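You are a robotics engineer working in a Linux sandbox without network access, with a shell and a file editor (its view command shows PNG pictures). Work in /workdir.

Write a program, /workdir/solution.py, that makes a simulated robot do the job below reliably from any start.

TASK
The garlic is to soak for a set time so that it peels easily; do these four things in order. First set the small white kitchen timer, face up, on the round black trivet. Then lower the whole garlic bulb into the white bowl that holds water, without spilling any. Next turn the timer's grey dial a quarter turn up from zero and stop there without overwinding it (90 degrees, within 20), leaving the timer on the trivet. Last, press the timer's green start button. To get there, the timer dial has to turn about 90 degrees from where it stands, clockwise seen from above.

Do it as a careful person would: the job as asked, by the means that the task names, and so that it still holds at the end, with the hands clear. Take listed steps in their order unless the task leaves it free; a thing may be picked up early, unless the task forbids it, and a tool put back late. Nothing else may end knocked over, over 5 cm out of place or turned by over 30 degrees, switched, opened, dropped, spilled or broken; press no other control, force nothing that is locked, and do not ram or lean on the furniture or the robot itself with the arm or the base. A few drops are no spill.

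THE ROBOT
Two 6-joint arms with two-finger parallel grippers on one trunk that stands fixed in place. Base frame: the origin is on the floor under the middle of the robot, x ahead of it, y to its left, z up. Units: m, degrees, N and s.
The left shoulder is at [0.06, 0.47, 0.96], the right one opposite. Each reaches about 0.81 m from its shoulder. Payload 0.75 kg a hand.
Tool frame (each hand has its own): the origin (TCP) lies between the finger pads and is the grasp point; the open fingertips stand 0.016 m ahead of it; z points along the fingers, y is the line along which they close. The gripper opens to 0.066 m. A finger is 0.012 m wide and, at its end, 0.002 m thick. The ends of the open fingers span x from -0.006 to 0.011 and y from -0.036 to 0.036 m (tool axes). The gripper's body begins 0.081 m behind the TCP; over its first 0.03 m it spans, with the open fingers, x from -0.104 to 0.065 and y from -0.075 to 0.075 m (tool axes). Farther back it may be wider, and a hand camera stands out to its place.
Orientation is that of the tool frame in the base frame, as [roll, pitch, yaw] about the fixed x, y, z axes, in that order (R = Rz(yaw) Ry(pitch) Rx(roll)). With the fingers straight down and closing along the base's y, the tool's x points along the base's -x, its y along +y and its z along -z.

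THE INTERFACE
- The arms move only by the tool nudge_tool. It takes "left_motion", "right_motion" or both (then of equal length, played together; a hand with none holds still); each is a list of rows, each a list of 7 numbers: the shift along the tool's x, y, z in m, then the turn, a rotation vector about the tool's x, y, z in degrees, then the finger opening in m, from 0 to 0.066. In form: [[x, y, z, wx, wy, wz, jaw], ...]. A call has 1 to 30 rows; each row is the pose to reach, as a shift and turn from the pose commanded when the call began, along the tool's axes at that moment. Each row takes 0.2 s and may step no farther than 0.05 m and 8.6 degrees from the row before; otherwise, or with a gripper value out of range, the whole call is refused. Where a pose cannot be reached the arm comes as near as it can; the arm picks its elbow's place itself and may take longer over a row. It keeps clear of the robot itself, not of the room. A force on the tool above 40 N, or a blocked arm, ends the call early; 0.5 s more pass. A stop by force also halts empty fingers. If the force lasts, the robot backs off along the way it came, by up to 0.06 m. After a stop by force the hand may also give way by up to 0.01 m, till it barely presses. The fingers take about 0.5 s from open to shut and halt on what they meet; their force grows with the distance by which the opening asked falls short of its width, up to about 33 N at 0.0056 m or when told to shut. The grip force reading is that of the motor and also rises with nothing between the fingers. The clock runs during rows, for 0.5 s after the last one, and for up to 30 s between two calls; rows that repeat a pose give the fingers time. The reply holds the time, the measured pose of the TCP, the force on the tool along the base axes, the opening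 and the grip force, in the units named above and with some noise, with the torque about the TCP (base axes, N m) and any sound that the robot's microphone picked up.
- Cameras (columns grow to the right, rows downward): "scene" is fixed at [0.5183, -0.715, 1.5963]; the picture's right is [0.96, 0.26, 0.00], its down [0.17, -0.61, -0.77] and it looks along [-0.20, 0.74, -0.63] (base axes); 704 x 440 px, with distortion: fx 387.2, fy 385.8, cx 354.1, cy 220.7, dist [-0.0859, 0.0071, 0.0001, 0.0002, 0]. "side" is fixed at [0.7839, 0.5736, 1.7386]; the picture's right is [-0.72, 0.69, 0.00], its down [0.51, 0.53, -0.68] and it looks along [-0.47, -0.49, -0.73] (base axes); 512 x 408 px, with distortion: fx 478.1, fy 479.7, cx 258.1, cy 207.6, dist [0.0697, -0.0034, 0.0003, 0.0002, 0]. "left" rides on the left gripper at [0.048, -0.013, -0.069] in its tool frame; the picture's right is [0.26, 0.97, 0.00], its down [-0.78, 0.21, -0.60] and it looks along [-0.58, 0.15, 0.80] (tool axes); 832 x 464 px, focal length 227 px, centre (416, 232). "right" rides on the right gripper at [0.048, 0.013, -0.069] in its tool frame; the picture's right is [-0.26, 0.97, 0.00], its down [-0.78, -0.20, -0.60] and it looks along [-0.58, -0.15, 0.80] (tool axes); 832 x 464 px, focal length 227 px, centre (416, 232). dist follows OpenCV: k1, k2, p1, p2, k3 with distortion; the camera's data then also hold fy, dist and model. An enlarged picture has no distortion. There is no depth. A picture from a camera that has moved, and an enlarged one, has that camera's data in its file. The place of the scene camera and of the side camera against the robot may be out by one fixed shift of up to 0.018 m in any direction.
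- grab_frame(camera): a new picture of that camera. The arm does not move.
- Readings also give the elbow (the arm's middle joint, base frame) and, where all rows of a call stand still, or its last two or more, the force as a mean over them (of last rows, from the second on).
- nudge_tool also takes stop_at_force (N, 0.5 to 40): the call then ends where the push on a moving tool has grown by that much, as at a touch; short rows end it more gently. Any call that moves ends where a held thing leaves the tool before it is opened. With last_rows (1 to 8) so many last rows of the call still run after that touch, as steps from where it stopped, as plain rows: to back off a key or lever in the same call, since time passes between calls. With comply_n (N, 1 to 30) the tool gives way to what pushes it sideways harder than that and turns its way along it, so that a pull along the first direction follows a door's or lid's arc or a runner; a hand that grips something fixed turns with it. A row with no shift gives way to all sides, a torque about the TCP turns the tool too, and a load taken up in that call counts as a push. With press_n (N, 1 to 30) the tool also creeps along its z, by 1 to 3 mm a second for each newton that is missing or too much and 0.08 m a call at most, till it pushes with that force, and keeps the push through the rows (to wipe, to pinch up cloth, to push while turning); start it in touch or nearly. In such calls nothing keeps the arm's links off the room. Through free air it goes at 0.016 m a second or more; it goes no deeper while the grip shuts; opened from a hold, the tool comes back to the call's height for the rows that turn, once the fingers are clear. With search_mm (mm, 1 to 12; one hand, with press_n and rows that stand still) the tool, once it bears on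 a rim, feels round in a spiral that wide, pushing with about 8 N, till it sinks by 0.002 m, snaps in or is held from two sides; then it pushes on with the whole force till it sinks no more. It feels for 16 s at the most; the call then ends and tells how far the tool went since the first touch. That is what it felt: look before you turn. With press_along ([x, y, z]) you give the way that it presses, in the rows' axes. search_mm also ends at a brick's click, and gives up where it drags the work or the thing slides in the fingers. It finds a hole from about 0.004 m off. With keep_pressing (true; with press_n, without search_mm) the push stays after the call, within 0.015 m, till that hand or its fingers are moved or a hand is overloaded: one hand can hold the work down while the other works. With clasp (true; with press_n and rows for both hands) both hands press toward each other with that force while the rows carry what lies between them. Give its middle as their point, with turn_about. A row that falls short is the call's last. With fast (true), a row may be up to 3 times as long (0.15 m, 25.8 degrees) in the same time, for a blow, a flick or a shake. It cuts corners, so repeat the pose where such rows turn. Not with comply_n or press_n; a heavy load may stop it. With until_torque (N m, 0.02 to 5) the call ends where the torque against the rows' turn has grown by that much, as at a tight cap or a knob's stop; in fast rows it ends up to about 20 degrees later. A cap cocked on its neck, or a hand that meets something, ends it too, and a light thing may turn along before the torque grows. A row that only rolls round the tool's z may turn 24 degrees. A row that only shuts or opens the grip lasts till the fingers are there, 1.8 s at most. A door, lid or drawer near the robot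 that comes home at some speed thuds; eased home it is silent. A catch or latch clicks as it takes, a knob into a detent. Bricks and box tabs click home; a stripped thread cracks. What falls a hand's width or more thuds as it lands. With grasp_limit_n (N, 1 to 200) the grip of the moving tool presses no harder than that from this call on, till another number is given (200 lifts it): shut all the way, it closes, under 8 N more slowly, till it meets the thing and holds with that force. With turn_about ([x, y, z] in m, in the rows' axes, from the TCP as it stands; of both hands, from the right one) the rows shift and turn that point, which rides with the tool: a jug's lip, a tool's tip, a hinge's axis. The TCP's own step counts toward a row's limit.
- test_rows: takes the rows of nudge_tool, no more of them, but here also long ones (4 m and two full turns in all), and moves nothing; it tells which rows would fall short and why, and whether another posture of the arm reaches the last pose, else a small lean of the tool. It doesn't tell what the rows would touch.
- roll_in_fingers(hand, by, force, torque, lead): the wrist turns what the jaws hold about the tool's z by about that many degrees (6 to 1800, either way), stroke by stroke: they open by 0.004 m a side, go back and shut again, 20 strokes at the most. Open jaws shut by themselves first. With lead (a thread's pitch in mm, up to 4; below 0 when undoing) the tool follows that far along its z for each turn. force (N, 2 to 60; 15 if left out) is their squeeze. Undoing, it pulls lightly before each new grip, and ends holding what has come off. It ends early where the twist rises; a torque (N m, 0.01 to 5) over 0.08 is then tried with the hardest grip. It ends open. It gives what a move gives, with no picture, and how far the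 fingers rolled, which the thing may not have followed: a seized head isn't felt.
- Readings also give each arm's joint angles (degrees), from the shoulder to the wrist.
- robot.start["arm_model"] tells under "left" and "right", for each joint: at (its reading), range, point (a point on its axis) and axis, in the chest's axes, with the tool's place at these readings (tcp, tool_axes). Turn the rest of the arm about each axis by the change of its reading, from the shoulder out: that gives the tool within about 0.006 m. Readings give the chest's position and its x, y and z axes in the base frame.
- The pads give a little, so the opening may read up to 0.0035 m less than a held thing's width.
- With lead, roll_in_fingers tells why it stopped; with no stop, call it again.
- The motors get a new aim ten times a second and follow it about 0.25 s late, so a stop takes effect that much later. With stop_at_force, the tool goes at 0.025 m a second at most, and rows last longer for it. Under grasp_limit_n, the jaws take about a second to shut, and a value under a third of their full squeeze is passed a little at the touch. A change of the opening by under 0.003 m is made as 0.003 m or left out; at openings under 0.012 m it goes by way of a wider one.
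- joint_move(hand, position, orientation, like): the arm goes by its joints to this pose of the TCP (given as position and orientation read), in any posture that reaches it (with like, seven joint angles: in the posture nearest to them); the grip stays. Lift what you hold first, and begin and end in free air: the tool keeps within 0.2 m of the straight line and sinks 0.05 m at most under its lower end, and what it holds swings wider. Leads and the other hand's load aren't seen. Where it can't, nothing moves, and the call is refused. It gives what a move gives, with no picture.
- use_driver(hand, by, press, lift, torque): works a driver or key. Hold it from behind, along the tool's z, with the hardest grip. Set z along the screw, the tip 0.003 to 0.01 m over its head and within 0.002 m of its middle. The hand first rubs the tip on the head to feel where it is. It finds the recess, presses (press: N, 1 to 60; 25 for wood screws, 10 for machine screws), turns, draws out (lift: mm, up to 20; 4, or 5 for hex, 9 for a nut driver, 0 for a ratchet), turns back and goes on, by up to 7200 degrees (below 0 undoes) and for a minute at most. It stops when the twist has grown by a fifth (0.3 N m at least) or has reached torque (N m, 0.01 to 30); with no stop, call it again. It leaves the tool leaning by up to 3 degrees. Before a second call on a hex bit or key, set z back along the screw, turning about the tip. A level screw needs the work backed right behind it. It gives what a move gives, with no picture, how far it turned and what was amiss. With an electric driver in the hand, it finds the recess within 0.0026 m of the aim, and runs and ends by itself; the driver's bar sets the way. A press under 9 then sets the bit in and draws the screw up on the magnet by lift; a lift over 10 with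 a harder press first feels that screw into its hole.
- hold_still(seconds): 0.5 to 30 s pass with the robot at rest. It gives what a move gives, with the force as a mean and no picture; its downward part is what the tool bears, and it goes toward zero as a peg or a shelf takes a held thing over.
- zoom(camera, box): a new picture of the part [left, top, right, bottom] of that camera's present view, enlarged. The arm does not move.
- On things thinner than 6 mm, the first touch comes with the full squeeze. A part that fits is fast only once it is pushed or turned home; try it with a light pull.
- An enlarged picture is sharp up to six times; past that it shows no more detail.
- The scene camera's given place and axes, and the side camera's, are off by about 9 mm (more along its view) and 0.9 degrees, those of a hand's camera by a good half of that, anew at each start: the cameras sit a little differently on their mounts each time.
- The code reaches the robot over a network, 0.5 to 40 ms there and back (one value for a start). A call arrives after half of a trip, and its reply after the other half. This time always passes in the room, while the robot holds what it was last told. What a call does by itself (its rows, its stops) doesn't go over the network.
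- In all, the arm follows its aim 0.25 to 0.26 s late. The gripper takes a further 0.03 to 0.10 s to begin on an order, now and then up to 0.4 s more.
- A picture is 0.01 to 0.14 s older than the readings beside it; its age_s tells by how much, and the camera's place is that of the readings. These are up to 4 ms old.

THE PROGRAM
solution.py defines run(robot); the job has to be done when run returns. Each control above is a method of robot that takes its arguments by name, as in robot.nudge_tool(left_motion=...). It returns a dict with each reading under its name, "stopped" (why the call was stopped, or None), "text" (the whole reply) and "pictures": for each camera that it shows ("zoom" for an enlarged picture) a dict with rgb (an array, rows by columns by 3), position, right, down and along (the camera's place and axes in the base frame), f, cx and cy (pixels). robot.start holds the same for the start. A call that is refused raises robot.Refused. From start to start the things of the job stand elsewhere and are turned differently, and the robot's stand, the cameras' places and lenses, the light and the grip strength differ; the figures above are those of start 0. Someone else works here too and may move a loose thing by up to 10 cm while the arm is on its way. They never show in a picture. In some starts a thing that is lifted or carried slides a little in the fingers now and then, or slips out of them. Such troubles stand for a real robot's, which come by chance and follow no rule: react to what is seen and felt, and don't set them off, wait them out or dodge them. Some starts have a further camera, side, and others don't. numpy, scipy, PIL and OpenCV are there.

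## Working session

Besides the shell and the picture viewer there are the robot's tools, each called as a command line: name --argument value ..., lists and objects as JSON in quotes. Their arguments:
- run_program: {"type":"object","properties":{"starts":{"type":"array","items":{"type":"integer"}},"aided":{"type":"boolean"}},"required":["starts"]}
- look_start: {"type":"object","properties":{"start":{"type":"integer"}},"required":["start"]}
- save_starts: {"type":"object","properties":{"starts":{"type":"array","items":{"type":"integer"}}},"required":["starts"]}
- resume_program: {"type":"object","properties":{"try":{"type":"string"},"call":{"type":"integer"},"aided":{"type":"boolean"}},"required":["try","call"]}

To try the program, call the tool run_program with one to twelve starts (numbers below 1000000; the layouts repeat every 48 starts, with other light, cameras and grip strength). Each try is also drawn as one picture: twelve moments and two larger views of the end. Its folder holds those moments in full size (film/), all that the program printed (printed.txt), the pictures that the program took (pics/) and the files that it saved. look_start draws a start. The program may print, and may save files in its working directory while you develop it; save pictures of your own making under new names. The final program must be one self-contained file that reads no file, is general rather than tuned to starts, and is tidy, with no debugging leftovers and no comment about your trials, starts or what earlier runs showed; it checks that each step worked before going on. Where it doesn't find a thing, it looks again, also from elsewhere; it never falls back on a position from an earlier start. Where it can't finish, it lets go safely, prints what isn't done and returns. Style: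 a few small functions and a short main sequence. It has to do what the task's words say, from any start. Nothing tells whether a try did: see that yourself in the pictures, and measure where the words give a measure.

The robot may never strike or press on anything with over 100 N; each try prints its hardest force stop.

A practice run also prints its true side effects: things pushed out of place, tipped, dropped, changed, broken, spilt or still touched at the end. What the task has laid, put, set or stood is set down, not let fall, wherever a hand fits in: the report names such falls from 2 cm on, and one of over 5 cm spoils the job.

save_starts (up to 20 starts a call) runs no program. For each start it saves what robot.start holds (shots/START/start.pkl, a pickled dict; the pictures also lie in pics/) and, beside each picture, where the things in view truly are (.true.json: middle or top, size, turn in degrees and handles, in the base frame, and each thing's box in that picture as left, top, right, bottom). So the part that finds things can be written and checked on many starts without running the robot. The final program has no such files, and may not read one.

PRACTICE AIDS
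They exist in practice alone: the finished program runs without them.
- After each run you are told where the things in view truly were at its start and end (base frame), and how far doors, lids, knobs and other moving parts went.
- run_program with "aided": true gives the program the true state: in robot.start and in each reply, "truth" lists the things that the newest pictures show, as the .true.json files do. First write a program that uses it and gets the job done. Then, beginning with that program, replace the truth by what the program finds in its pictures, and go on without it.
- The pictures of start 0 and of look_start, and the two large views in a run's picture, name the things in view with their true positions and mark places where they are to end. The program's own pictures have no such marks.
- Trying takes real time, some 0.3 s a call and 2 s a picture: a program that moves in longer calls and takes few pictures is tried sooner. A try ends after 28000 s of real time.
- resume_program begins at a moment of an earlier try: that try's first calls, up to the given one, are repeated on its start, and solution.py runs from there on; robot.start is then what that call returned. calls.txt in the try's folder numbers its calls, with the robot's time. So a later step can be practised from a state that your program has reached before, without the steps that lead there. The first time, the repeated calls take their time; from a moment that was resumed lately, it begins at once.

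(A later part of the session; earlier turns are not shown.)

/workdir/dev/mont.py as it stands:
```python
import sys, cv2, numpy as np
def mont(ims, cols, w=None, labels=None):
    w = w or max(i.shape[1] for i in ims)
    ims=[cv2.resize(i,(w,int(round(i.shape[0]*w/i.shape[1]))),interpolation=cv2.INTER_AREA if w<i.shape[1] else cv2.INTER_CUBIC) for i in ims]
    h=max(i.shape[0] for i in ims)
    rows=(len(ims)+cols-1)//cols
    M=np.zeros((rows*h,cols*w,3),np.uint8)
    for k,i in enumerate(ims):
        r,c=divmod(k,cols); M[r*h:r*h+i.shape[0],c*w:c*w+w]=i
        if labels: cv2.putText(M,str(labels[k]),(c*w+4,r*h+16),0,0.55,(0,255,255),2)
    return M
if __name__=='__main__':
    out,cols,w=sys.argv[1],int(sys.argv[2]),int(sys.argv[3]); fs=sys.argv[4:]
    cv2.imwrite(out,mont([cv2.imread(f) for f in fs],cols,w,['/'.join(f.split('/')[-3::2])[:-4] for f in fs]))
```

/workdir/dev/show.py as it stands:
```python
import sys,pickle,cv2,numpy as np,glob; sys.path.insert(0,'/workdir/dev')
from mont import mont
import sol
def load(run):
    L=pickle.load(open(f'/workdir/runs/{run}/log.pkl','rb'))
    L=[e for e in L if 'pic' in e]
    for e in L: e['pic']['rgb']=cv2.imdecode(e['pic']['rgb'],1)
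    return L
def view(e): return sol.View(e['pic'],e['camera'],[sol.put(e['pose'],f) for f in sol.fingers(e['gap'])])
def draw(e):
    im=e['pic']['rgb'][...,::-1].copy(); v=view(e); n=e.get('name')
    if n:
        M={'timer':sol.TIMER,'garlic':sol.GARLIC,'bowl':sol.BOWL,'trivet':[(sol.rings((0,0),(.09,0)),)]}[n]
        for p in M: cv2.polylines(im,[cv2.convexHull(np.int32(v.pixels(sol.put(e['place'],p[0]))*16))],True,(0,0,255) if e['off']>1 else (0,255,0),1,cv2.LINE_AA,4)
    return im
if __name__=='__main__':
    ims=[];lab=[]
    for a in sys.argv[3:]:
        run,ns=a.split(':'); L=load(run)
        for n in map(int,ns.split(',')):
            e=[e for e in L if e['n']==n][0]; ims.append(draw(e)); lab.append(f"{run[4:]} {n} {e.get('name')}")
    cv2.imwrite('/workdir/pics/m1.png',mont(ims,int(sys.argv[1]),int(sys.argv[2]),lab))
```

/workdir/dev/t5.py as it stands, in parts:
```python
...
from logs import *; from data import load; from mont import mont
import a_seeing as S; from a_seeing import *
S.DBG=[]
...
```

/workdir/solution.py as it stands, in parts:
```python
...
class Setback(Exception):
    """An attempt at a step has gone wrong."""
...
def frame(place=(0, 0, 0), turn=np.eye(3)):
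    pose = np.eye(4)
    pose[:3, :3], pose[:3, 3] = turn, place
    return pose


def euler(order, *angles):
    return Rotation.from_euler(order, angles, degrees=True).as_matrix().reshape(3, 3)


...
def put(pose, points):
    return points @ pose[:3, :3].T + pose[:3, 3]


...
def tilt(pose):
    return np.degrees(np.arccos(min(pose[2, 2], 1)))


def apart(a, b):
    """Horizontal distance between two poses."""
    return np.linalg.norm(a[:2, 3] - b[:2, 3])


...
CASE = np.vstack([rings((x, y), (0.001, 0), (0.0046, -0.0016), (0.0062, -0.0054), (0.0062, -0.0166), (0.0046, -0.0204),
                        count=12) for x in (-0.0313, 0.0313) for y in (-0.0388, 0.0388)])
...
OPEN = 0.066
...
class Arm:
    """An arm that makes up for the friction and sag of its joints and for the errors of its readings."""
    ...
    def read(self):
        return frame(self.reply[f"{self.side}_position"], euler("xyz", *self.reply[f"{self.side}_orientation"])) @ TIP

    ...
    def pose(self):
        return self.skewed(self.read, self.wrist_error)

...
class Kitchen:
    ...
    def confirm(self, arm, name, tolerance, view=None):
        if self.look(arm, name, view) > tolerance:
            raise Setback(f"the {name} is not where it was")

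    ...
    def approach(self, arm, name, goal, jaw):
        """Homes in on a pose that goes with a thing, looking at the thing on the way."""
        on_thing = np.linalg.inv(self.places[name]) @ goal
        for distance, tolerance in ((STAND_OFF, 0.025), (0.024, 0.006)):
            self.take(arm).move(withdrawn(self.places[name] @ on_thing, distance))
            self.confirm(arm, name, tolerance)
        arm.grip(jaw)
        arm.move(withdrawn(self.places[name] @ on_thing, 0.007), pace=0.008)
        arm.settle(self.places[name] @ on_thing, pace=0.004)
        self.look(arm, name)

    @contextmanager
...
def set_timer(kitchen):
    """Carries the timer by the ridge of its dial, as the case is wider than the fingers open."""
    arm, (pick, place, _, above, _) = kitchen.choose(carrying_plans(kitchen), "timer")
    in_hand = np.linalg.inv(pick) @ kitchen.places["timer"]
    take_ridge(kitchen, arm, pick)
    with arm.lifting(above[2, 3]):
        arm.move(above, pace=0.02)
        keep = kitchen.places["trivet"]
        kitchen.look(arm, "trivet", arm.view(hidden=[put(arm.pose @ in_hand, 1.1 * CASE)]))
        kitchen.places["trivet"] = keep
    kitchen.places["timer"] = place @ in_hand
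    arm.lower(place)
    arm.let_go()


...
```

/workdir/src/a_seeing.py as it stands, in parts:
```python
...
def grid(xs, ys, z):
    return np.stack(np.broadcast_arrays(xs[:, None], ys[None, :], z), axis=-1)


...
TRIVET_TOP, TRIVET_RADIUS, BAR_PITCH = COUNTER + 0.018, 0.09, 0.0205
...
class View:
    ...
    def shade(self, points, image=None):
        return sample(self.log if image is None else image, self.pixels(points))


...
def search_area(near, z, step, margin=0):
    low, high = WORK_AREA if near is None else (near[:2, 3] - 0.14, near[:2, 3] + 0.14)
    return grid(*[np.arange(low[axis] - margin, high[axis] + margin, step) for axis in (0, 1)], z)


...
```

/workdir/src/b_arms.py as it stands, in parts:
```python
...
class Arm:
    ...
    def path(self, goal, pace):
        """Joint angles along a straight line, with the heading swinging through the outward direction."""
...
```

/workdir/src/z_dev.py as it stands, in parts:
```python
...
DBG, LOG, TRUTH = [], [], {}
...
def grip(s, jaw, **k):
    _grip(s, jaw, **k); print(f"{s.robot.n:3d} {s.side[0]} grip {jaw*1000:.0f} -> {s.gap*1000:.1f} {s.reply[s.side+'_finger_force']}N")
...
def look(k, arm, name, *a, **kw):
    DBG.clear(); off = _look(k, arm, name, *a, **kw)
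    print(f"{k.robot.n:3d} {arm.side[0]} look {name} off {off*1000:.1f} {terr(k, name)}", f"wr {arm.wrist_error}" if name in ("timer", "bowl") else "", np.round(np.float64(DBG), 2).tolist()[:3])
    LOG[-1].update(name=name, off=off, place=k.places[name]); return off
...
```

```bash
cd /workdir; python3 dev/sum.py 016; for s in 2 7 8 11 12 13; do echo == $s; grep -E "look trivet" runs/016_start$s/trace.txt | cut -c1-120 | head -4;  grep -B1 -E "grip 0 " runs/016_start$s/trace.txt | grep look | cut -c1-130; done; grep -B4 -A3 Setback runs/016_start{2,8}/trace.txt | cut -d/ -f3- | cut -c1-150
```

```text
016_start11 Fmax29 D1.1/0.0@-19 g6(r43 ln40) D-1.6/0.0@-11 H0.06 g54(l-0 ln40) H-0.09 D-2.1/0.0@-11 g6(r42 ln40) D86.3/85.6@-15 g0(r30 ln40) click1
016_start12 Fmax23 D-0.2/0.0@111 g6(r-1 ln36) MISStri30 D-1.3/0.4@-179 H0.05 g54(l-0 ln16) H-0.08 D0.7/0.4@-180 g6(r43 ln40) D88.1/88.4@179 g0(r-0 ln28) click1
016_start13 Fmax29 D-1.7/0.0@171 g6(r-124 ln16) D0.6/0.1@-10 H0.05 g54(l-0 ln16) H-0.07 D1.3/0.1@-9 g6(r35 ln20) D88.1/88.1@-12 g0(r15 ln20) click1
016_start2 Fmax26 D1.3/0.0@46 [the timer is not where it was.] D0.0/0.0@52 g6(r99 ln32) MISStri48 D-0.5/1.5@-41 H0.07 g54(l-0 ln16) H-0.05 D3.0/1.5@-41 g29(l15 ln11) D89.4/89.3@-41 g0(r1 ln28) click1
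016_start7 Fmax27 D2.3/0.0@-42 g6(r18 ln32) D2.6/2.2@-0 H0.05 g53(l-0 ln16) H-0.08 D4.1/2.2@-3 g6(r33 ln36) D87.6/87.6@-3 g0(r15 ln32) click1
016_start8 Fmax28 D-1.7/0.0@102 g6(r-11 ln36) MISStri26 D-1.0/0.8@-179 H0.06 g54(l0 ln20) H-0.09 D-0.5/0.8@-179 [the timer is not where it was.] D-0.2/0.8@-178 g6(r47 ln52) D87.1/87.4@179 g0(r-0 ln28) click1
== 2
 18 r look trivet off 31.6 [350  54 938] tilt 0.0 true-err [ 4.1 -0.9]  [0.78]
 21 l look trivet off 4.5 [346  56 938] tilt 0.0 true-err [0.1 1.1]  [0.64]
 35 l look trivet off 0.0 [346  56 938] tilt 0.0 true-err [0.1 1.1]  [0.65]
 48 r look trivet off inf [346  56 938] tilt 0.0 true-err [0.1 1.1]  [0.18]
 44 r look timer off 0.7 [ 347 -195  939] tilt 0.2 yaw 51 true-err [ 0.7 -3.9] -0.5 wr [ 1.9 -1.1  0.1] []
 76 l look garlic off 0.8 [419 191 936] tilt 0.0 true-err [-0.7  0.6]  [[0.9, 0.93]]
105 l look timer off 0.1 [344  56 960] tilt 0.4 yaw -40 true-err [0.5 0.5] -0.9 wr [-1.5 -0.5 -2.7] []
124 r look timer off 0.1 [345  55 956] tilt 0.2 yaw -40 true-err [ 2.1 -2. ] 0.0 wr [ 2.  -1.1  0.2] []
== 7
 17 l look trivet off 34.0 [422   2 938] tilt 0.0 true-err [ -2. -10.]  [0.8]
 19 l look trivet off 0.0 [422   2 938] tilt 0.0 true-err [ -2. -10.]  [0.83]
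 32 r look trivet off 14.1 [424  16 938] tilt 0.0 true-err [-0.  4.]  [0.22]
 44 r look trivet off 16.1 [424  18 938] tilt 0.0 true-err [-0.  6.]  [0.6]
 28 r look timer off 0.5 [ 425 -302  943] tilt 0.2 yaw -44 true-err [0.5 1.2] 1.3 wr [1.7 1.  2.5] []
 59 l look garlic off 0.2 [436 165 940] tilt 0.0 true-err [-3.5 -2.9]  [[0.88, 0.92]]
 88 r look timer off 0.7 [421  -1 961] tilt 0.4 yaw -1 true-err [-0.2  2.9] 0.7 wr [1.1 0.9 3.6] []
106 r look timer off 0.6 [420  -5 962] tilt 0.1 yaw -3 true-err [0.4 2.3] 0.7 wr [1.  0.9 3.8] []
== 8
 14 r look trivet off 12.8 [448 -66 938] tilt 0.0 true-err [2. 3.]  [0.85]
 26 r look trivet off inf [448 -66 938] tilt 0.0 true-err [2. 3.]  [0.15]
 38 r look trivet off 2.0 [446 -66 938] tilt 0.0 true-err [0. 3.]  [0.56]
 72 r look trivet off 0.0 [446 -66 938] tilt 0.0 true-err [0. 3.]  [0.57]
 22 r look timer off 0.2 [ 482 -267  942] tilt 0.1 yaw 103 true-err [0.6 1.8] 0.1 wr [ 1.1 -0.5 -0.7] []
 51 l look garlic off 0.1 [462 120 937] tilt 0.0 true-err [-1.5  6.4]  [[0.88, 0.89]]
 90 r look timer off 0.6 [476 -67 956] tilt 0.1 yaw -178 true-err [-3.5  2.6] 0.1 wr [ 1.  -0.7 -0.6] []
109 r look timer off 0.2 [474 -71 958] tilt 0.2 yaw 179 true-err [-0.8  1.7] -0.6 wr [ 1.  -0.7 -0.5] []
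== 11
 14 r look trivet off 22.8 [558 -92 938] tilt 0.0 true-err [1. 4.]  [0.86]
 26 r look trivet off 4.0 [554 -92 938] tilt 0.0 true-err [-3.  4.]  [0.21]
 39 r look trivet off 2.0 [560 -92 938] tilt 0.0 true-err [3. 4.]  [0.57]
 75 r look trivet off 0.0 [560 -92 938] tilt 0.0 true-err [3. 4.]  [0.57]
 22 r look timer off 0.2 [ 487 -278  938] tilt 0.2 yaw -21 true-err [-2.7  3.9] 0.7 wr [ 1.8 -0.9  3. ] []
 56 l look garlic off 1.6 [552  87 936] tilt 0.0 true-err [ 4.3 17.2]  [[0.87, 0.9]]
 83 r look timer off 0.6 [ 542 -102  955] tilt 0.3 yaw -11 true-err [-2.9  3. ] -0.2 wr [ 1.7 -1.3  3.4] []
102 r look timer off 0.6 [ 540 -104  955] tilt 0.1 yaw -16 true-err [-1.7  3.2] 0.5 wr [ 1.7 -1.2  3.4] []
== 12
 16 r look trivet off 32.6 [444 -58 938] tilt 0.0 true-err [0. 5.]  [0.83]
 18 r look trivet off 0.0 [444 -58 938] tilt 0.0 true-err [0. 5.]  [0.87]
 30 r look trivet off inf [444 -58 938] tilt 0.0 true-err [0. 5.]  [0.15]
 41 r look trivet off 0.0 [444 -58 938] tilt 0.0 true-err [0. 5.]  [0.62]
 26 r look timer off 0.2 [ 482 -284  947] tilt 0.3 yaw 111 true-err [-0.6 -0. ] -1.2 wr [-0.9  1.6 -0.3] []
 56 l look garlic off 0.7 [370 118 937] tilt 0.0 true-err [-0.2  5.2]  [[0.88, 0.91]]
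 84 r look timer off 0.4 [444 -58 964] tilt 0.3 yaw -180 true-err [2.9 0.6] -0.6 wr [-0.9  1.5 -0.2] []
103 r look timer off 0.8 [438 -58 964] tilt 0.2 yaw 179 true-err [-1.8  2.5] -1.1 wr [-1.2  1.5  0.2] []
== 13
 14 r look trivet off 8.2 [446 -92 938] tilt 0.0 true-err [-0.   4.1]  [0.83]
 27 r look trivet off 2.8 [444 -94 938] tilt 0.0 true-err [-2.   2.1]  [0.21]
 38 r look trivet off 2.8 [444 -94 938] tilt 0.0 true-err [-2.   2.1]  [0.55]
 71 r look trivet off 0.0 [444 -94 938] tilt 0.0 true-err [-2.   2.1]  [0.55]
 22 r look timer off 0.1 [ 425 -304  939] tilt 0.4 yaw 171 true-err [-3.5  1.3] -1.4 wr [-3.1  1.1 -0.4] []
 51 l look garlic off 0.3 [367  74 935] tilt 0.0 true-err [1.4 6.1]  [[0.88, 0.92]]
 79 r look timer off 0.3 [444 -93 964] tilt 0.8 yaw -8 true-err [-0.8  0.9] -0.5 wr [-3.   0.9 -1. ] []
 98 r look timer off 0.5 [444 -94 963] tilt 0.4 yaw -12 true-err [0.  1.8] -1.8 wr [-2.9  0.9 -0.8] []
trace.txt- 23 r move [ 331 -173 1004] sw-3 ln32 err [ 4.2 -3.3 -0.9] 0.8 F [2. 1. 8.] gap 65.9 s0.374 
trace.txt- 24 r look timer off 1.5 [ 337 -139  939] tilt 0.0 yaw 46 true-err [ 2.3 -1.7] 0.2 wr [ 1.7 -1.3  0.3] []
trace.txt- 25 r move [ 336 -166  971] sw-3 ln32 err [ 1.2 -0.4  0.4] 0.3 F [2. 1. 7.] gap 65.9 s0.362 
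trace.txt- 26 r look timer off 14.9 [ 340 -153  939] tilt 0.1 yaw 47 true-err [1.1 1.6] -0.8 wr [ 1.7 -1.3  0.1] []
trace.txt:Setback: the timer is not where it was.
trace.txt- 27 r move [ 323 -180 1040] sw-3 ln32 err [-2.6  1.8 -2.2] 0.4 F [ 1.  0. -9.] gap 65.9 s0.389 
trace.txt- 28 r move [ 317 -180 1063] sw0 ln16 err [-0.   0.  -0.8] 0.2 F [-10. -10.  -9.] gap 65.9 s0.459 
trace.txt- 29 r look timer off 41.1 [ 350 -193  940] tilt 0.1 yaw 52 true-err [ 3.5 -2.4] -0.1 wr [ 1.7 -1.3  0.1] []
--
trace.txt- 73 r move [ 463  -70 1022] sw46 ln40 err [-0.4  4.   1. ] 0.2 F [-12.  -8.  -4.] gap 65.5 s0.541 
trace.txt- 74 r look timer off 1.7 [447 -70 957] tilt 0.1 yaw -179 true-err [-2.1  1.4] 0.5 wr [ 1.2 -0.5 -0.6] []
trace.txt- 75 r move [461 -59 988] sw45 ln40 err [-0.3  0.  -1. ] 0.4 F [4. 3. 7.] gap 65.5 s0.529 
trace.txt- 76 r look timer off 30.7 [478 -68 957] tilt 0.5 yaw -178 true-err [-2.3  1.6] 0.0 wr [ 1.2 -0.6 -0.7] []
trace.txt:Setback: the timer is not where it was.
trace.txt- 77 r move [ 461  -83 1053] sw47 ln40 err [-0.5  0.3 -0.4] 0.1 F [ -2.  -0. -10.] gap 65.5 s0.545 
trace.txt- 78 r move [ 434 -110 1071] sw0 ln28 err [ 0.   0.3 -0.7] 0.3 F [ 1. -0. -7.] gap 65.5 s0.520 
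trace.txt- 79 r look timer off 2.1 [480 -68 960] tilt 0.1 yaw -178 true-err [-0.2  1.9] -0.1 wr [ 1.2 -0.7 -0.7] []
```

```bash
cd /workdir; python3 dev/show.py 3 520 016_start2:48 016_start7:32 016_start8:26 016_start11:26,56 016_start12:30; sed -n '/look bowl/,$p' runs/016_start11/trace.txt | grep -A22 -m1 "holds" | cut -c1-140
```

```text
    holds False [0.0560000017285347]
 43 l move [ 495   88 1023] sw0 ln32 err [-0.4 -0.1 -1.3] 0.6 F [-15.  13.  -6.] gap 65.9 s0.533 
 44 l look garlic off 33.2 [544  86 941] tilt 0.0 true-err [-4.3 15.5]  [[1.0, 0.5], [1.0, 0.95]]
 45 l move [ 503  118 1024] sw0 ln32 err [ 0.3 -4.3  0.2] 0.7 F [ 17. -14.   6.] gap 65.9 s0.522 
 46 l look garlic off 0.5 [544  86 940] tilt 0.0 true-err [-4.2 16. ]  [[1.0, 0.95]]
 47 l move [534  94 985] sw0 ln40 err [1.2 2.7 2.2] 0.4 F [ 4. -2.  7.] gap 65.9 s0.512 
 48 l look garlic off 5.3 [549  88 938] tilt 0.0 true-err [ 0.9 17.6]  [[1.0, 0.95]]
 49 l move [548  88 951] sw-0 ln40 err [ 0.4 -0.8  0.8] 0.4 F [-9.  7.  1.] gap 65.9 s0.512 
 50 l look garlic off 1.8 [551  88 936] tilt 0.0 true-err [ 2.7 17.5]  [[1.0, 0.93]]
 51 l grip 66 -> 65.9 0.1N
 52 l move [555  85 934] sw-0 ln40 err [ 1.5  1.5 -0.8] 0.3 F [-17.  12.  -2.] gap 65.9 s0.515 
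 53 l move [556  83 928] sw-0 ln40 err [0.6 0.3 2.3] 0.4 F [-8.  7.  1.] gap 65.9 s0.515 
 54 l move [556  83 928] sw-0 ln40 err [-0.3  1.2 -1.8] 0.6 F [-10.   9.   0.] gap 65.9 s0.515 
 55 l move [556  83 928] sw-0 ln40 err [ 0.2 -1.4  0.4] 0.4 F [12. -9. -3.] gap 65.9 s0.515 
 56 l look garlic off 1.6 [552  87 936] tilt 0.0 true-err [ 4.3 17.2]  [[0.87, 0.9]]
 57 l grip 0 -> 54.4 16.0N
 58 l move [ 557   82 1014] sw-0 ln40 err [-1.6  0.5 -5.1] 0.7 F [ -1.   2. -10.] gap 54.4 s0.543 
 59 l move [ 538  308 1014] sw0 ln18 err [-1.5 -2.7  1.6] 0.7 F [16. -5.  2.] gap 54.4 s0.515 
 60 l look bowl off 2.7 [532 312 989] tilt 0.3 true-err [-3.  4.] wr [ 6.8 -1.4  1.7] [[0.39, 1.0]]
 61 l move [ 541  309 1004] sw-0 ln18 err [-0.4  0.4  1.9] 0.2 F [-1. -0.  4.] gap 54.4 s0.515 
 62 l move [541 309 953] sw-0 ln18 err [-0.1  0.7  0.5] 0.5 F [4. 0. 7.] gap 54.4 s0.492 
 63 l move [541 309 943] sw-0 ln18 err [ 0.6  1.  -1.7] 0.5 F [ 8. -1. 13.] gap 54.4 s0.488 2
 64 l move [541 309 939] sw-0 ln18 err [0.5 1.1 2.1] 0.4 F [16. -4.  5.] gap 54.4 s0.486 2
```

View /workdir/pics/m1.png

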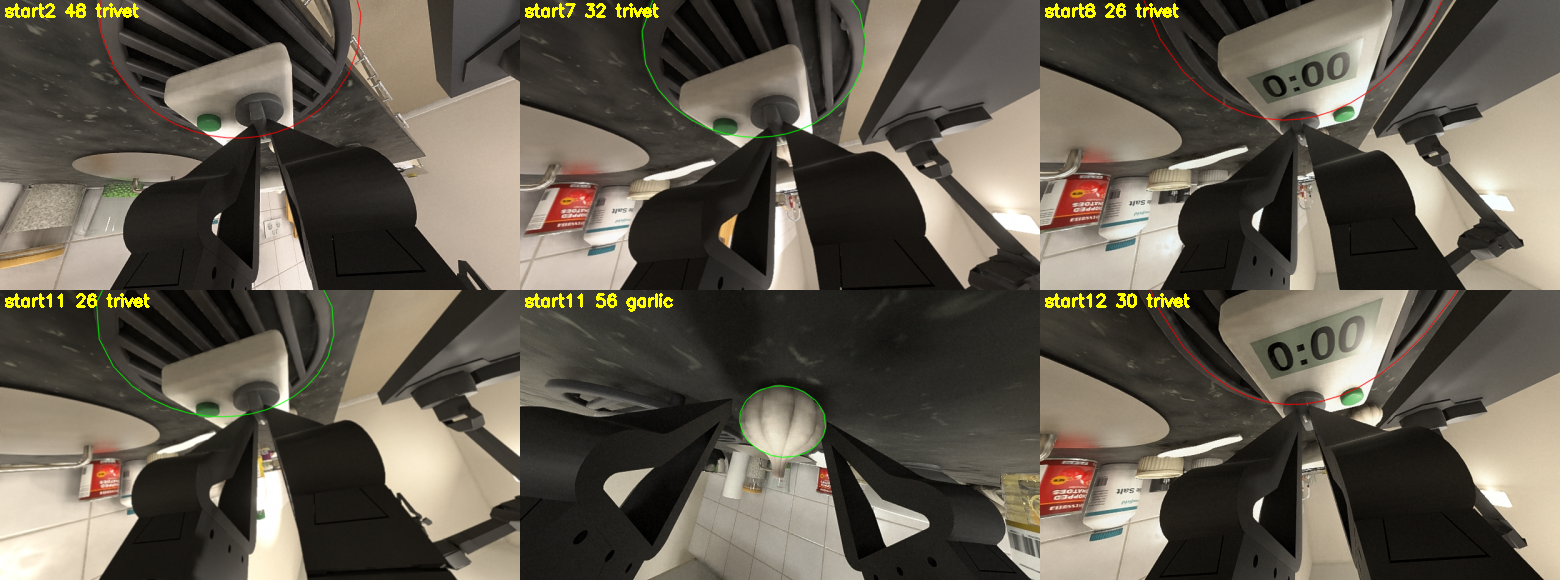

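```bash
cd /workdir; cat > dev/t19.py <<'E'
import sys,time; sys.path.insert(0,'dev')
from show import *; from sol import *
np.set_printoptions(precision=0,suppress=True,linewidth=200)
sol.DBG=[]
def matches(view, area):
    top = view.shade(area)
    seen = np.float32(top < np.nanmedian(top) + 32)
    fine, coarse = (cv2.GaussianBlur(np.nan_to_num(top) * seen, (0, 0), s) / (cv2.GaussianBlur(seen, (0, 0), s) + 1e-6) for s in (0.8, 4))
    detail = np.tanh((fine - coarse) / 4) * seen
    spots = grid(*[np.arange(-0.1, 0.101, 0.002)] * 2, 0)
    radius = np.linalg.norm(spots, axis=2)
    rim = np.cos((radius - 0.0865) * 2 * np.pi / BAR_PITCH) * (abs(radius - 0.0865) < BAR_PITCH / 2)
    S=[]
    for angle in np.radians(np.arange(0, 180, 4)):
        bars = np.cos(spots @ (np.cos(angle), np.sin(angle), 0) * 2 * np.pi / BAR_PITCH) * (radius < 0.078)
        template = np.float32(bars + 1.5 * rim)
        S.append(cv2.matchTemplate(detail, template, cv2.TM_CCORR) / abs(template).sum())
    return np.max(S,axis=0)
for run,n in ((2,48),(7,32),(8,26),(11,26),(12,30),(13,27)):
    e=[e for e in load(f'016_start{run}') if e['n']==n][0]; v=view(e); c=np.array(e['truth']['trivet']['centre'][:2])
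    S=np.max([matches(v,search_area(e['places']['trivet'],z,.002,.1)) for z in TRIVET_TOP+np.arange(-0.009, 0.01, 0.003)],axis=0)
    P=search_area(e['places']['trivet'],0,.002,.1)[50:50+S.shape[0],50:50+S.shape[1],:2]; d=np.linalg.norm(P-c,axis=2)
    print(run,(P[np.unravel_index(S.argmax(),S.shape)]-c)*1000,[round(float(S[d>r].max()),3) for r in (0,.012,.03,.06,.1)])
E
python3 dev/t19.py
```

```text
2 [ 2. -1.] [0.265, 0.174, 0.145, 0.132, 0.122]
7 [-0.  4.] [0.29, 0.174, 0.173, 0.173, 0.163]
8 [-116.   99.] [0.16, 0.16, 0.16, 0.16, 0.16]
11 [-3.  2.] [0.272, 0.171, 0.171, 0.156, 0.146]
12 [-82.  73.] [0.147, 0.147, 0.147, 0.147, 0.147]
13 [-2.  4.] [0.261, 0.186, 0.176, 0.164, 0.162]
```

```bash
cd /workdir; python3 - <<'E'
def sub(f,a,b,c=1):
    s=open(f).read(); assert a in s,(f,a); open(f,'w').write(s.replace(a,b) if c==0 else s.replace(a,b,c))
A,B,C,D=[f'src/{p}.py' for p in ('a_seeing','b_arms','c_job','d_steps')]
sub(D,'''        keep = kitchen.places["trivet"]
        kitchen.look(arm, "trivet", arm.view(hidden=[put(arm.pose @ in_hand, 1.1 * CASE)]))
        kitchen.places["trivet"] = keep
''','')
sub(C,'''pace=0.004)
        self.look(arm, name)
''','''pace=0.004)
        self.confirm(arm, name, 0.005)
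''')
E
cat > src/y_fault.py <<'E'

# ================= fault injection
_mv0, _seats0, FAULTS = Arm.move, seats, {"drop": 1, "edge": 1}
def _mv(s, goal, *a, **k):
    if FAULTS["drop"] and s.holding and s.gap > 0.04 and apart(s.pose, goal) > 0.1:
        FAULTS["drop"] -= 1
        mid = s.pose.copy(); mid[:3, 3] += 0.2 * (goal - s.pose)[:3, 3]
        mid[:3, :3] = mid[:3, :3] @ euler("Y", -20 if tilt(-s.pose) < 30 else 25)
        _mv0(s, mid); s.grip(OPEN); raise Setback("injected drop")
    return _mv0(s, goal, *a, **k)
Arm.move = _mv
def seats(kitchen):
    off = 0.085 * FAULTS["edge"]; FAULTS["edge"] = 0
    return [(frame((0, -off, 0)) @ s, c) for s, c in _seats0(kitchen)]
E
cat > dev/build.py <<'E'
import sys,re
parts=['a_seeing','b_arms','c_job','d_steps']
s=''.join(open(f'/workdir/src/{p}.py').read() for p in parts)
if 'clean' in sys.argv: s=re.sub(r'.*DBG.*\n','',s)
if 'fault' in sys.argv: s+=open('/workdir/src/y_fault.py').read()
if 'dev' in sys.argv: s+=open('/workdir/src/z_dev.py').read()
open(sys.argv[1],'w').write(s)
E
python3 dev/build.py solution.py dev fault
```

```text
(no output)
```

run_program --starts '[14,16,18,19]' --aided true

```text
start 14: the program ran to its end; ended at 203 s after 147 calls; force stops 0; side effects: none; picture: runs/017_start14/film.png
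truly, at the start (base frame, m): kitchen timer middle [0.499, -0.301, 0.931], turned 123.0 degrees; trivet middle [0.414, 0.002, 0.929], turned 14.0 degrees; garlic bulb middle [0.47, 0.161, 0.946], turned -6.0 degrees; cereal bowl middle [0.473, 0.315, 0.954], turned 138.0 degrees; timer dial middle [0.522, -0.303, 0.948], turned to 0.0 degrees (shut 0.0, open 300.0); timer start button middle [0.504, -0.272, 0.945], slid to -0.0 (shut 0.0, open 0.002); lid middle [0.655, 0.42, 1.187], turned -120.0 degrees; sunflower oil bottle middle [0.655, 0.42, 1.056], turned -120.0 degrees; jar lid middle [0.655, 0.575, 1.02], turned -130.0 degrees; garlic paste jar middle [0.655, 0.575, 0.971], turned -130.0 degrees
truly, at the end (base frame, m): kitchen timer middle [0.415, 0.002, 0.949], turned 6.0 degrees; trivet middle [0.413, 0.0, 0.929], turned 13.0 degrees; garlic bulb middle [0.483, 0.312, 0.963], turned 40.0 degrees; cereal bowl middle [0.473, 0.315, 0.954], turned 138.0 degrees; timer dial middle [0.403, -0.018, 0.966], turned to 85.9 degrees (shut 0.0, open 300.0); timer start button middle [0.438, -0.016, 0.963], slid to -0.0 (shut 0.0, open 0.002); lid middle [0.655, 0.42, 1.187], turned -120.0 degrees; sunflower oil bottle middle [0.655, 0.42, 1.056], turned -120.0 degrees; jar lid middle [0.655, 0.575, 1.02], turned -130.0 degrees; kitchen scale tare button middle [0.619, -0.595, 0.939], slid to -0.0 (shut 0.0, open 0.002); garlic paste jar middle [0.655, 0.575, 0.971], turned -130.0 degrees
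truly, parts that move: timer dial turns from 0 (shut) to 300 (open) degrees: 0 at the start, 0 to 85.9 on the way, 85.9 at the end; timer start button slides from 0 (shut) to 2 (open) mm: -0 at the start, -0 to 2.5 on the way, -0 at the end; kitchen scale tare button slides from 0 (shut) to 2 (open) mm: -0 at the start, -0 to -0 on the way, -0 at the end; left pan cupboard door turns from 0 (shut) to 108 (open) degrees: 0 at the start, 0 to 0 on the way, 0 at the end
Setback: injected drop.

start 16: the program ran to its end; ended at 206 s after 156 calls; force stops 0; side effects: none; picture: runs/017_start16/film.png
truly, at the start (base frame, m): kitchen timer middle [0.419, -0.175, 0.931], turned -95.0 degrees; trivet middle [0.44, 0.07, 0.929], turned -90.0 degrees; garlic bulb middle [0.476, 0.206, 0.946], turned 95.0 degrees; cereal bowl middle [0.407, 0.356, 0.954], turned 119.0 degrees; timer dial middle [0.402, -0.159, 0.948], turned to 0.0 degrees (shut 0.0, open 300.0); timer start button middle [0.397, -0.194, 0.945], slid to -0.0 (shut 0.0, open 0.002); kitchen scale tare button middle [0.569, -0.545, 0.939], slid to -0.0 (shut 0.0, open 0.002); lid middle [0.605, 0.47, 1.187], turned -120.0 degrees; kitchen scale middle [0.655, -0.49, 0.929], turned -90.0 degrees; onion bowl middle [0.635, 0.345, 0.957], turned -90.0 degrees; spoon rest middle [0.655, 0.21, 0.932], turned 2.0 degrees; sunflower oil bottle middle [0.605, 0.47, 1.056], turned -120.0 degrees
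truly, at the end (base frame, m): kitchen timer middle [0.437, 0.066, 0.949], turned -104.0 degrees; trivet middle [0.439, 0.071, 0.929], turned -90.0 degrees; garlic bulb middle [0.415, 0.352, 0.963], turned 160.0 degrees; cereal bowl middle [0.407, 0.356, 0.954], turned 119.0 degrees; timer dial middle [0.422, 0.084, 0.966], turned to 85.7 degrees (shut 0.0, open 300.0); timer start button middle [0.412, 0.05, 0.963], slid to -0.0 (shut 0.0, open 0.002); lid middle [0.605, 0.47, 1.187], turned -120.0 degrees; sunflower oil bottle middle [0.605, 0.47, 1.056], turned -120.0 degrees; jar lid middle [0.605, 0.625, 1.02], turned -130.0 degrees; kitchen scale tare button middle [0.569, -0.545, 0.939], slid to -0.0 (shut 0.0, open 0.002); garlic paste jar middle [0.605, 0.625, 0.971], turned -130.0 degrees; onion bowl middle [0.635, 0.345, 0.957], turned -90.0 degrees; teaspoon middle [0.625, 0.55, 0.927], turned -10.0 degrees; kitchen scale middle [0.655, -0.49, 0.929], turned -90.0 degrees
truly, parts that move: timer dial turns from 0 (shut) to 300 (open) degrees: 0 at the start, 0 to 85.7 on the way, 85.7 at the end; timer start button slides from 0 (shut) to 2 (open) mm: -0 at the start, -0 to 2.5 on the way, -0 at the end; kitchen scale tare button slides from 0 (shut) to 2 (open) mm: -0 at the start, -0 to -0 on the way, -0 at the end
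Setback: injected drop.

start 18: the program ran to its end; ended at 196 s after 148 calls; force stops 0; side effects: none; picture: runs/017_start18/film.png
truly, at the start (base frame, m): kitchen timer middle [0.51, -0.251, 0.931], turned 16.0 degrees; trivet middle [0.458, -0.036, 0.929], turned 83.0 degrees; garlic bulb middle [0.462, 0.14, 0.946], turned 12.0 degrees; cereal bowl middle [0.504, 0.326, 0.954], turned -86.0 degrees; timer dial middle [0.502, -0.272, 0.948], turned to 0.0 degrees (shut 0.0, open 300.0); timer start button middle [0.536, -0.264, 0.945], slid to -0.0 (shut 0.0, open 0.002); lid middle [0.655, 0.42, 1.187], turned -120.0 degrees; sunflower oil bottle middle [0.655, 0.42, 1.056], turned -120.0 degrees; jar lid middle [0.655, 0.575, 1.02], turned -130.0 degrees; garlic paste jar middle [0.655, 0.575, 0.971], turned -130.0 degrees
truly, at the end (base frame, m): kitchen timer middle [0.453, -0.036, 0.949], turned -11.0 degrees; trivet middle [0.457, -0.036, 0.929], turned 83.0 degrees; garlic bulb middle [0.513, 0.323, 0.963], turned 18.0 degrees; cereal bowl middle [0.504, 0.326, 0.954], turned -86.0 degrees; timer dial middle [0.436, -0.051, 0.966], turned to 88.7 degrees (shut 0.0, open 300.0); timer start button middle [0.47, -0.059, 0.963], slid to -0.0 (shut 0.0, open 0.002); lid middle [0.655, 0.42, 1.187], turned -120.0 degrees; sunflower oil bottle middle [0.655, 0.42, 1.056], turned -120.0 degrees; jar lid middle [0.655, 0.575, 1.02], turned -130.0 degrees; kitchen scale tare button middle [0.619, -0.595, 0.939], slid to -0.0 (shut 0.0, open 0.002); garlic paste jar middle [0.655, 0.575, 0.971], turned -130.0 degrees
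truly, parts that move: timer dial turns from 0 (shut) to 300 (open) degrees: 0 at the start, 0 to 88.7 on the way, 88.7 at the end; timer start button slides from 0 (shut) to 2 (open) mm: -0 at the start, -0 to 2.5 on the way, -0 at the end; kitchen scale tare button slides from 0 (shut) to 2 (open) mm: -0 at the start, -0 to -0 on the way, -0 at the end
Setback: injected drop.

start 19: the program ran to its end; ended at 287 s after 225 calls; force stops 0; side effects: garlic was dropped, not set down; garlic bulb was let fall 9 cm into its place; picture: runs/017_start19/film.png
truly, at the start (base frame, m): kitchen timer middle [0.396, -0.197, 0.931], turned -36.0 degrees; trivet middle [0.404, -0.028, 0.929], turned -88.0 degrees; garlic bulb middle [0.454, 0.159, 0.946], turned -103.0 degrees; cereal bowl middle [0.419, 0.356, 0.954], turned -135.0 degrees; timer dial middle [0.374, -0.203, 0.948], turned to 0.0 degrees (shut 0.0, open 300.0); timer start button middle [0.401, -0.226, 0.945], slid to -0.0 (shut 0.0, open 0.002); kitchen scale tare button middle [0.619, -0.595, 0.939], slid to -0.0 (shut 0.0, open 0.002)
truly, at the end (base frame, m): kitchen timer middle [0.404, -0.026, 0.949], turned 0.0 degrees; trivet middle [0.404, -0.028, 0.929], turned -88.0 degrees; garlic bulb middle [0.514, 0.148, 0.937], turned -141.0 degrees; cereal bowl middle [0.419, 0.356, 0.954], turned -135.0 degrees; timer dial middle [0.39, -0.044, 0.966], turned to 0.0 degrees (shut 0.0, open 300.0); timer start button middle [0.425, -0.046, 0.963], slid to -0.0 (shut 0.0, open 0.002); lid middle [0.655, 0.42, 1.187], turned -120.0 degrees; sunflower oil bottle middle [0.655, 0.42, 1.056], turned -120.0 degrees; jar lid middle [0.655, 0.575, 1.02], turned -130.0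 degrees; kitchen scale tare button middle [0.619, -0.595, 0.939], slid to -0.0 (shut 0.0, open 0.002); garlic paste jar middle [0.655, 0.575, 0.971], turned -130.0 degrees
truly, parts that move: timer dial turns from 0 (shut) to 300 (open) degrees: 0 at the start, 0 to 0 on the way, 0 at the end; timer start button slides from 0 (shut) to 2 (open) mm: -0 at the start, -0 to -0 on the way, -0 at the end; kitchen scale tare button slides from 0 (shut) to 2 (open) mm: -0 at the start, -0 to -0 on the way, -0 at the end; left pan cupboard door turns from 0 (shut) to 108 (open) degrees: 0 at the start, 0 to 0 on the way, 0 at the end
Setback: injected drop.
Setback: the garlic can't be found.
Setback: the garlic can't be found.
Setback: the garlic can't be found.
Setback: the garlic can't be found.
Setback: the garlic can't be found.
Setback: the garlic can't be found.
Setback: the garlic can't be found.
Not done: lower the garlic into the water; wind the dial a quarter turn; press the start button
```

```bash
cd /workdir; python3 dev/sum.py 017 | cut -c1-420; grep -h -A12 "injected" runs/017_start19/trace.txt | cut -c1-200; grep "look timer" runs/017_start1[46]/trace.txt | grep -E "tilt ([3-9]|[0-9][0-9])" | cut -d: -f2 | cut -c1-120
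```

```text
017_start14 Fmax24 D-1.4/0.0@124 g6(r14 ln24) D1.1/0.1@80 g29(r33 ln36) D0.4/0.1@9 H0.06 g55(l-15 ln16) [injected drop.] H0.06 g55(l-30 ln12) H-0.07 D-1.5/0.1@10 g6(r47 ln40) D85.7/85.9@6 g0(r31 ln36) click1
017_start16 Fmax28 MISSbow8 MISSbow12 D-1.8/0.0@-98 g6(r-46 ln40) D0.6/0.0@-80 g29(l-27 ln36) D0.1/0.1@-100 H0.05 g53(l0 ln16) [injected drop.] H0.05 g55(l-15 ln12) H-0.07 D0.2/0.1@-100 g6(l36 ln24) D85.4/85.7@-104 g0(l15 ln24) click1
017_start18 Fmax24 D-0.0/0.0@15 g6(r82 ln12) D-0.2/0.0@1 g6(r52 ln48) D1.0/1.1@-9 H0.07 g54(l-0 ln16) [injected drop.] H0.07 g55(l15 ln16) H-0.08 D-0.6/1.1@-9 g6(r32 ln40) D88.8/88.7@-11 g0(r15 ln32) click1
017_start19 Fmax29 D0.2/0.0@-37 g6(r14 ln4) D0.3/0.0@0 g6(r42 ln24) D0.8/0.0@0 H0.05 g54(l0 ln16) [injected drop.] H0.05 MISSgar82 [the garlic can't be found.] H0.05 [the garlic can't be found.] H0.05 [the garlic can't be found.] H0.03 [the garlic can't be found.] MISSbow158 MISSbow162 H0.03 [the garlic can't be found.] H0.05 [the garlic can't be found.] H0.05 [the garlic can't be found.] H0.03 Not done: lower the ga
Setback: injected drop.
 78 l move [ 432  212 1082] sw-3 ln36 err [-0.2  0.6  0.4] 0.3 F [ 0. -1. -9.] gap 66.0 s0.440 
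 79 l move [ 379  370 1127] sw0 ln16 err [ 0.2  2.2 -0.8] 0.5 F [ 0. -2. -9.] gap 66.0 s0.462 
 80 l look bowl off 0.3 [417 358 987] tilt 0.1 true-err [-2.2  1.7] wr [-2.7  1.  -0.7] [[1.0, 1.0]]
    holds False [0.04600000008940697]
 81 l move [ 427  168 1031] sw21 ln16 err [ 1.5 -2.2  2.3] 0.7 F [-11.  12.  -6.] gap 66.0 s0.504 
 82 l look garlic off inf [453 160 937] tilt 0.0 true-err [-61.5  11.9]  [[1.0, 0.47], [1.0, 0.65], [1.0, 0.48]]
 83 l move [ 300  470 1180] sw0 ln-0 err [-0.3  1.2 -3.4] 0.8 F [ 1. -0. -8.] gap 66.0 s0.496 
spot garlic False
spot garlic False
 86 l move [ 322  208 1220] sw0 ln8 err [-2.3 -0.4  3.2] 0.6 F [-11.  13. -20.] gap 66.0 s0.584 
spot garlic False
 88 l move [ 408  343 1220] sw0 ln8 err [ 0.2 -0.4 -1.1] 0.6 F [-16.   5. -20.] gap 66.0 s0.583 
```

```bash
cd /workdir; python3 dev/show.py 2 780 017_start19:82,158 017_start16:8,12; head -30 runs/017_start16/trace.txt | cut -c1-200;  grep -B3 -A6 "^158" runs/017_start19/trace.txt | cut -c1-200
```

```text
spot timer [ 403 -159  942] tilt 0.0 yaw -96 true-err [-16.1  16. ] -1.2
spot trivet [424  82 938] tilt 0.0 true-err [-16.  12.]
spot garlic [460 217 940] tilt 0.0 true-err [-15.7  10.7]
spot bowl [389 363 988] tilt 0.0 true-err [-18.4   6.7]
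  1 l move [ 390  470 1310] sw0 ln65 err [ 4.3  1.7 -8.7] 1.7 F [ 8. -2. 13.] gap 66.1 s0.463 
  3 l move [ 300  470 1180] sw0 ln-0 err [ 3.7  2.3 -1.8] 0.5 F [ 1. -1.  4.] gap 66.1 s0.500 
  4 r move [ 390 -470 1310] sw0 ln65 err [ 1.  -0.7 -3.2] 0.7 F [ 7.  3. 12.] gap 66.1 s0.464 
  6 r move [ 300 -470 1180] sw0 ln-0 err [ 1.1 -0.9 -0.1] 1.0 F [ 2. -1.  7.] gap 66.1 s0.500 
  7 l move [ 351  375 1127] sw0 ln16 err [-1.5 -1.2  3.2] 0.8 F [12. -3. 10.] gap 66.1 s0.451 
  8 l look bowl off inf [389 363 988] tilt 0.0 true-err [-18.4   6.7] wr [0. 0. 0.] [[1.0, 1.0], [1.0, 1.0], [1.0, 0.3]]
  9 l move [ 300  470 1180] sw0 ln-0 err [-1.1 -0.6 -2. ] 0.6 F [-11.  -1. -14.] gap 66.1 s0.498 
spot bowl [389 363 988] tilt 0.0 true-err [-18.4   6.7]
 11 l move [ 357  387 1127] sw-23 ln16 err [0.3 1.7 1.6] 0.5 F [1. 1. 7.] gap 66.1 s0.457 
 12 l look bowl off inf [389 363 988] tilt 0.0 true-err [-18.4   6.7] wr [0. 0. 0.] [[1.0, 1.0], [1.0, 1.0], [1.0, 0.23]]
spot bowl False
 14 l move [ 322  208 1220] sw0 ln8 err [-2.5 -0.7  2.7] 0.7 F [-12.  13. -22.] gap 66.1 s0.585 
spot bowl [399 359 988] tilt 0.0 true-err [-8.   3.1]
 16 l move [ 359  358 1127] sw22 ln16 err [ 1.2 -4.  -1.6] 0.8 F [12. -7. 10.] gap 66.1 s0.463 
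 17 l look bowl off 8.5 [406 357 991] tilt 0.0 true-err [-0.8  0.5] wr [-0.2  0.4 -0. ] [[1.0, 1.0]]
 18 l move [ 300  470 1180] sw0 ln-0 err [-0.3  1.1 -0.5] 0.9 F [-10.  -2. -14.] gap 66.1 s0.499 
 19 r move [ 377 -183 1066] sw0 ln16 err [-0.1 -0.4  0.9] 1.1 F [-10. -10.  -7.] gap 66.1 s0.488 
 20 r look timer off 24.9 [ 421 -177  942] tilt 0.0 yaw -98 true-err [ 1.8 -1.7] -2.8 wr [-0.1 -0.2 -0. ] []
 21 r look timer off 0.3 [ 421 -177  942] tilt 0.1 yaw -98 true-err [ 1.7 -2.1] -2.9 wr [-0.1 -0.1 -0. ] []
    dial -1.8 {'now': 0.0}
 22 r move [ 300 -470 1180] sw0 ln-0 err [ 0.3  3.  -1.6] 1.6 F [-10.   1. -15.] gap 66.1 s0.498 
 23 l move [ 387  122 1088] sw0 ln20 err [-0.7 -2.   3.9] 1.1 F [-10.  13.  -8.] gap 66.1 s0.524 
 24 l look trivet off 21.3 [440  68 938] tilt 0.0 true-err [ 0. -2.]  [0.81]
 25 l move [ 300  470 1180] sw0 ln-0 err [ 1.5  0.2 -1.1] 0.9 F [-10.  -2. -14.] gap 66.1 s0.500 
 26 r move [ 394 -159 1004] sw-51 ln40 err [ 2.6  0.  -0.6] 0.6 F [ -8. -13.  -3.] gap 66.1 s0.439 
 27 r look timer off 4.9 [ 420 -173  943] tilt 0.2 yaw -95 true-err [1.1 2.1] 0.3 wr [ 0.7 -0.1 -3. ] []
Setback: the garlic can't be found.
156 r move [ 300 -470 1180] sw0 ln-0 err [ 0.3 -2.1  0. ] 0.5 F [11. -2. 12.] gap 66.0 s0.500 
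157 l move [ 351  379 1115] sw0 ln28 err [-0.8 -1.2  0.5] 0.7 F [10. -2.  9.] gap 66.0 s0.401 
158 l look bowl off inf [416 358 987] tilt 0.1 true-err [-2.7  2.3] wr [-2.6  1.  -1.3] [[1.0, 1.0], [1.0, 1.0], [1.0, 0.29]]
159 l move [ 300  470 1180] sw0 ln-0 err [-0.7  0.3  0.7] 0.5 F [ -8.  -0. -13.] gap 66.0 s0.497 
spot bowl [422 348 988] tilt 0.0 true-err [ 3.2 -8.1]
161 l move [ 369  390 1116] sw-24 ln28 err [-0.3 -0.5 -2.5] 0.7 F [-1. -2.  7.] gap 66.0 s0.417 
162 l look bowl off inf [422 348 988] tilt 0.0 true-err [ 3.2 -8.1] wr [-2.6  1.  -1.3] [[0.88, 1.0], [0.88, 1.0], [0.95, 0.35]]
spot bowl False
164 l move [ 322  208 1220] sw0 ln8 err [-1.2  1.3  5.2] 1.1 F [-11.  13. -21.] gap 66.0 s0.584 
```

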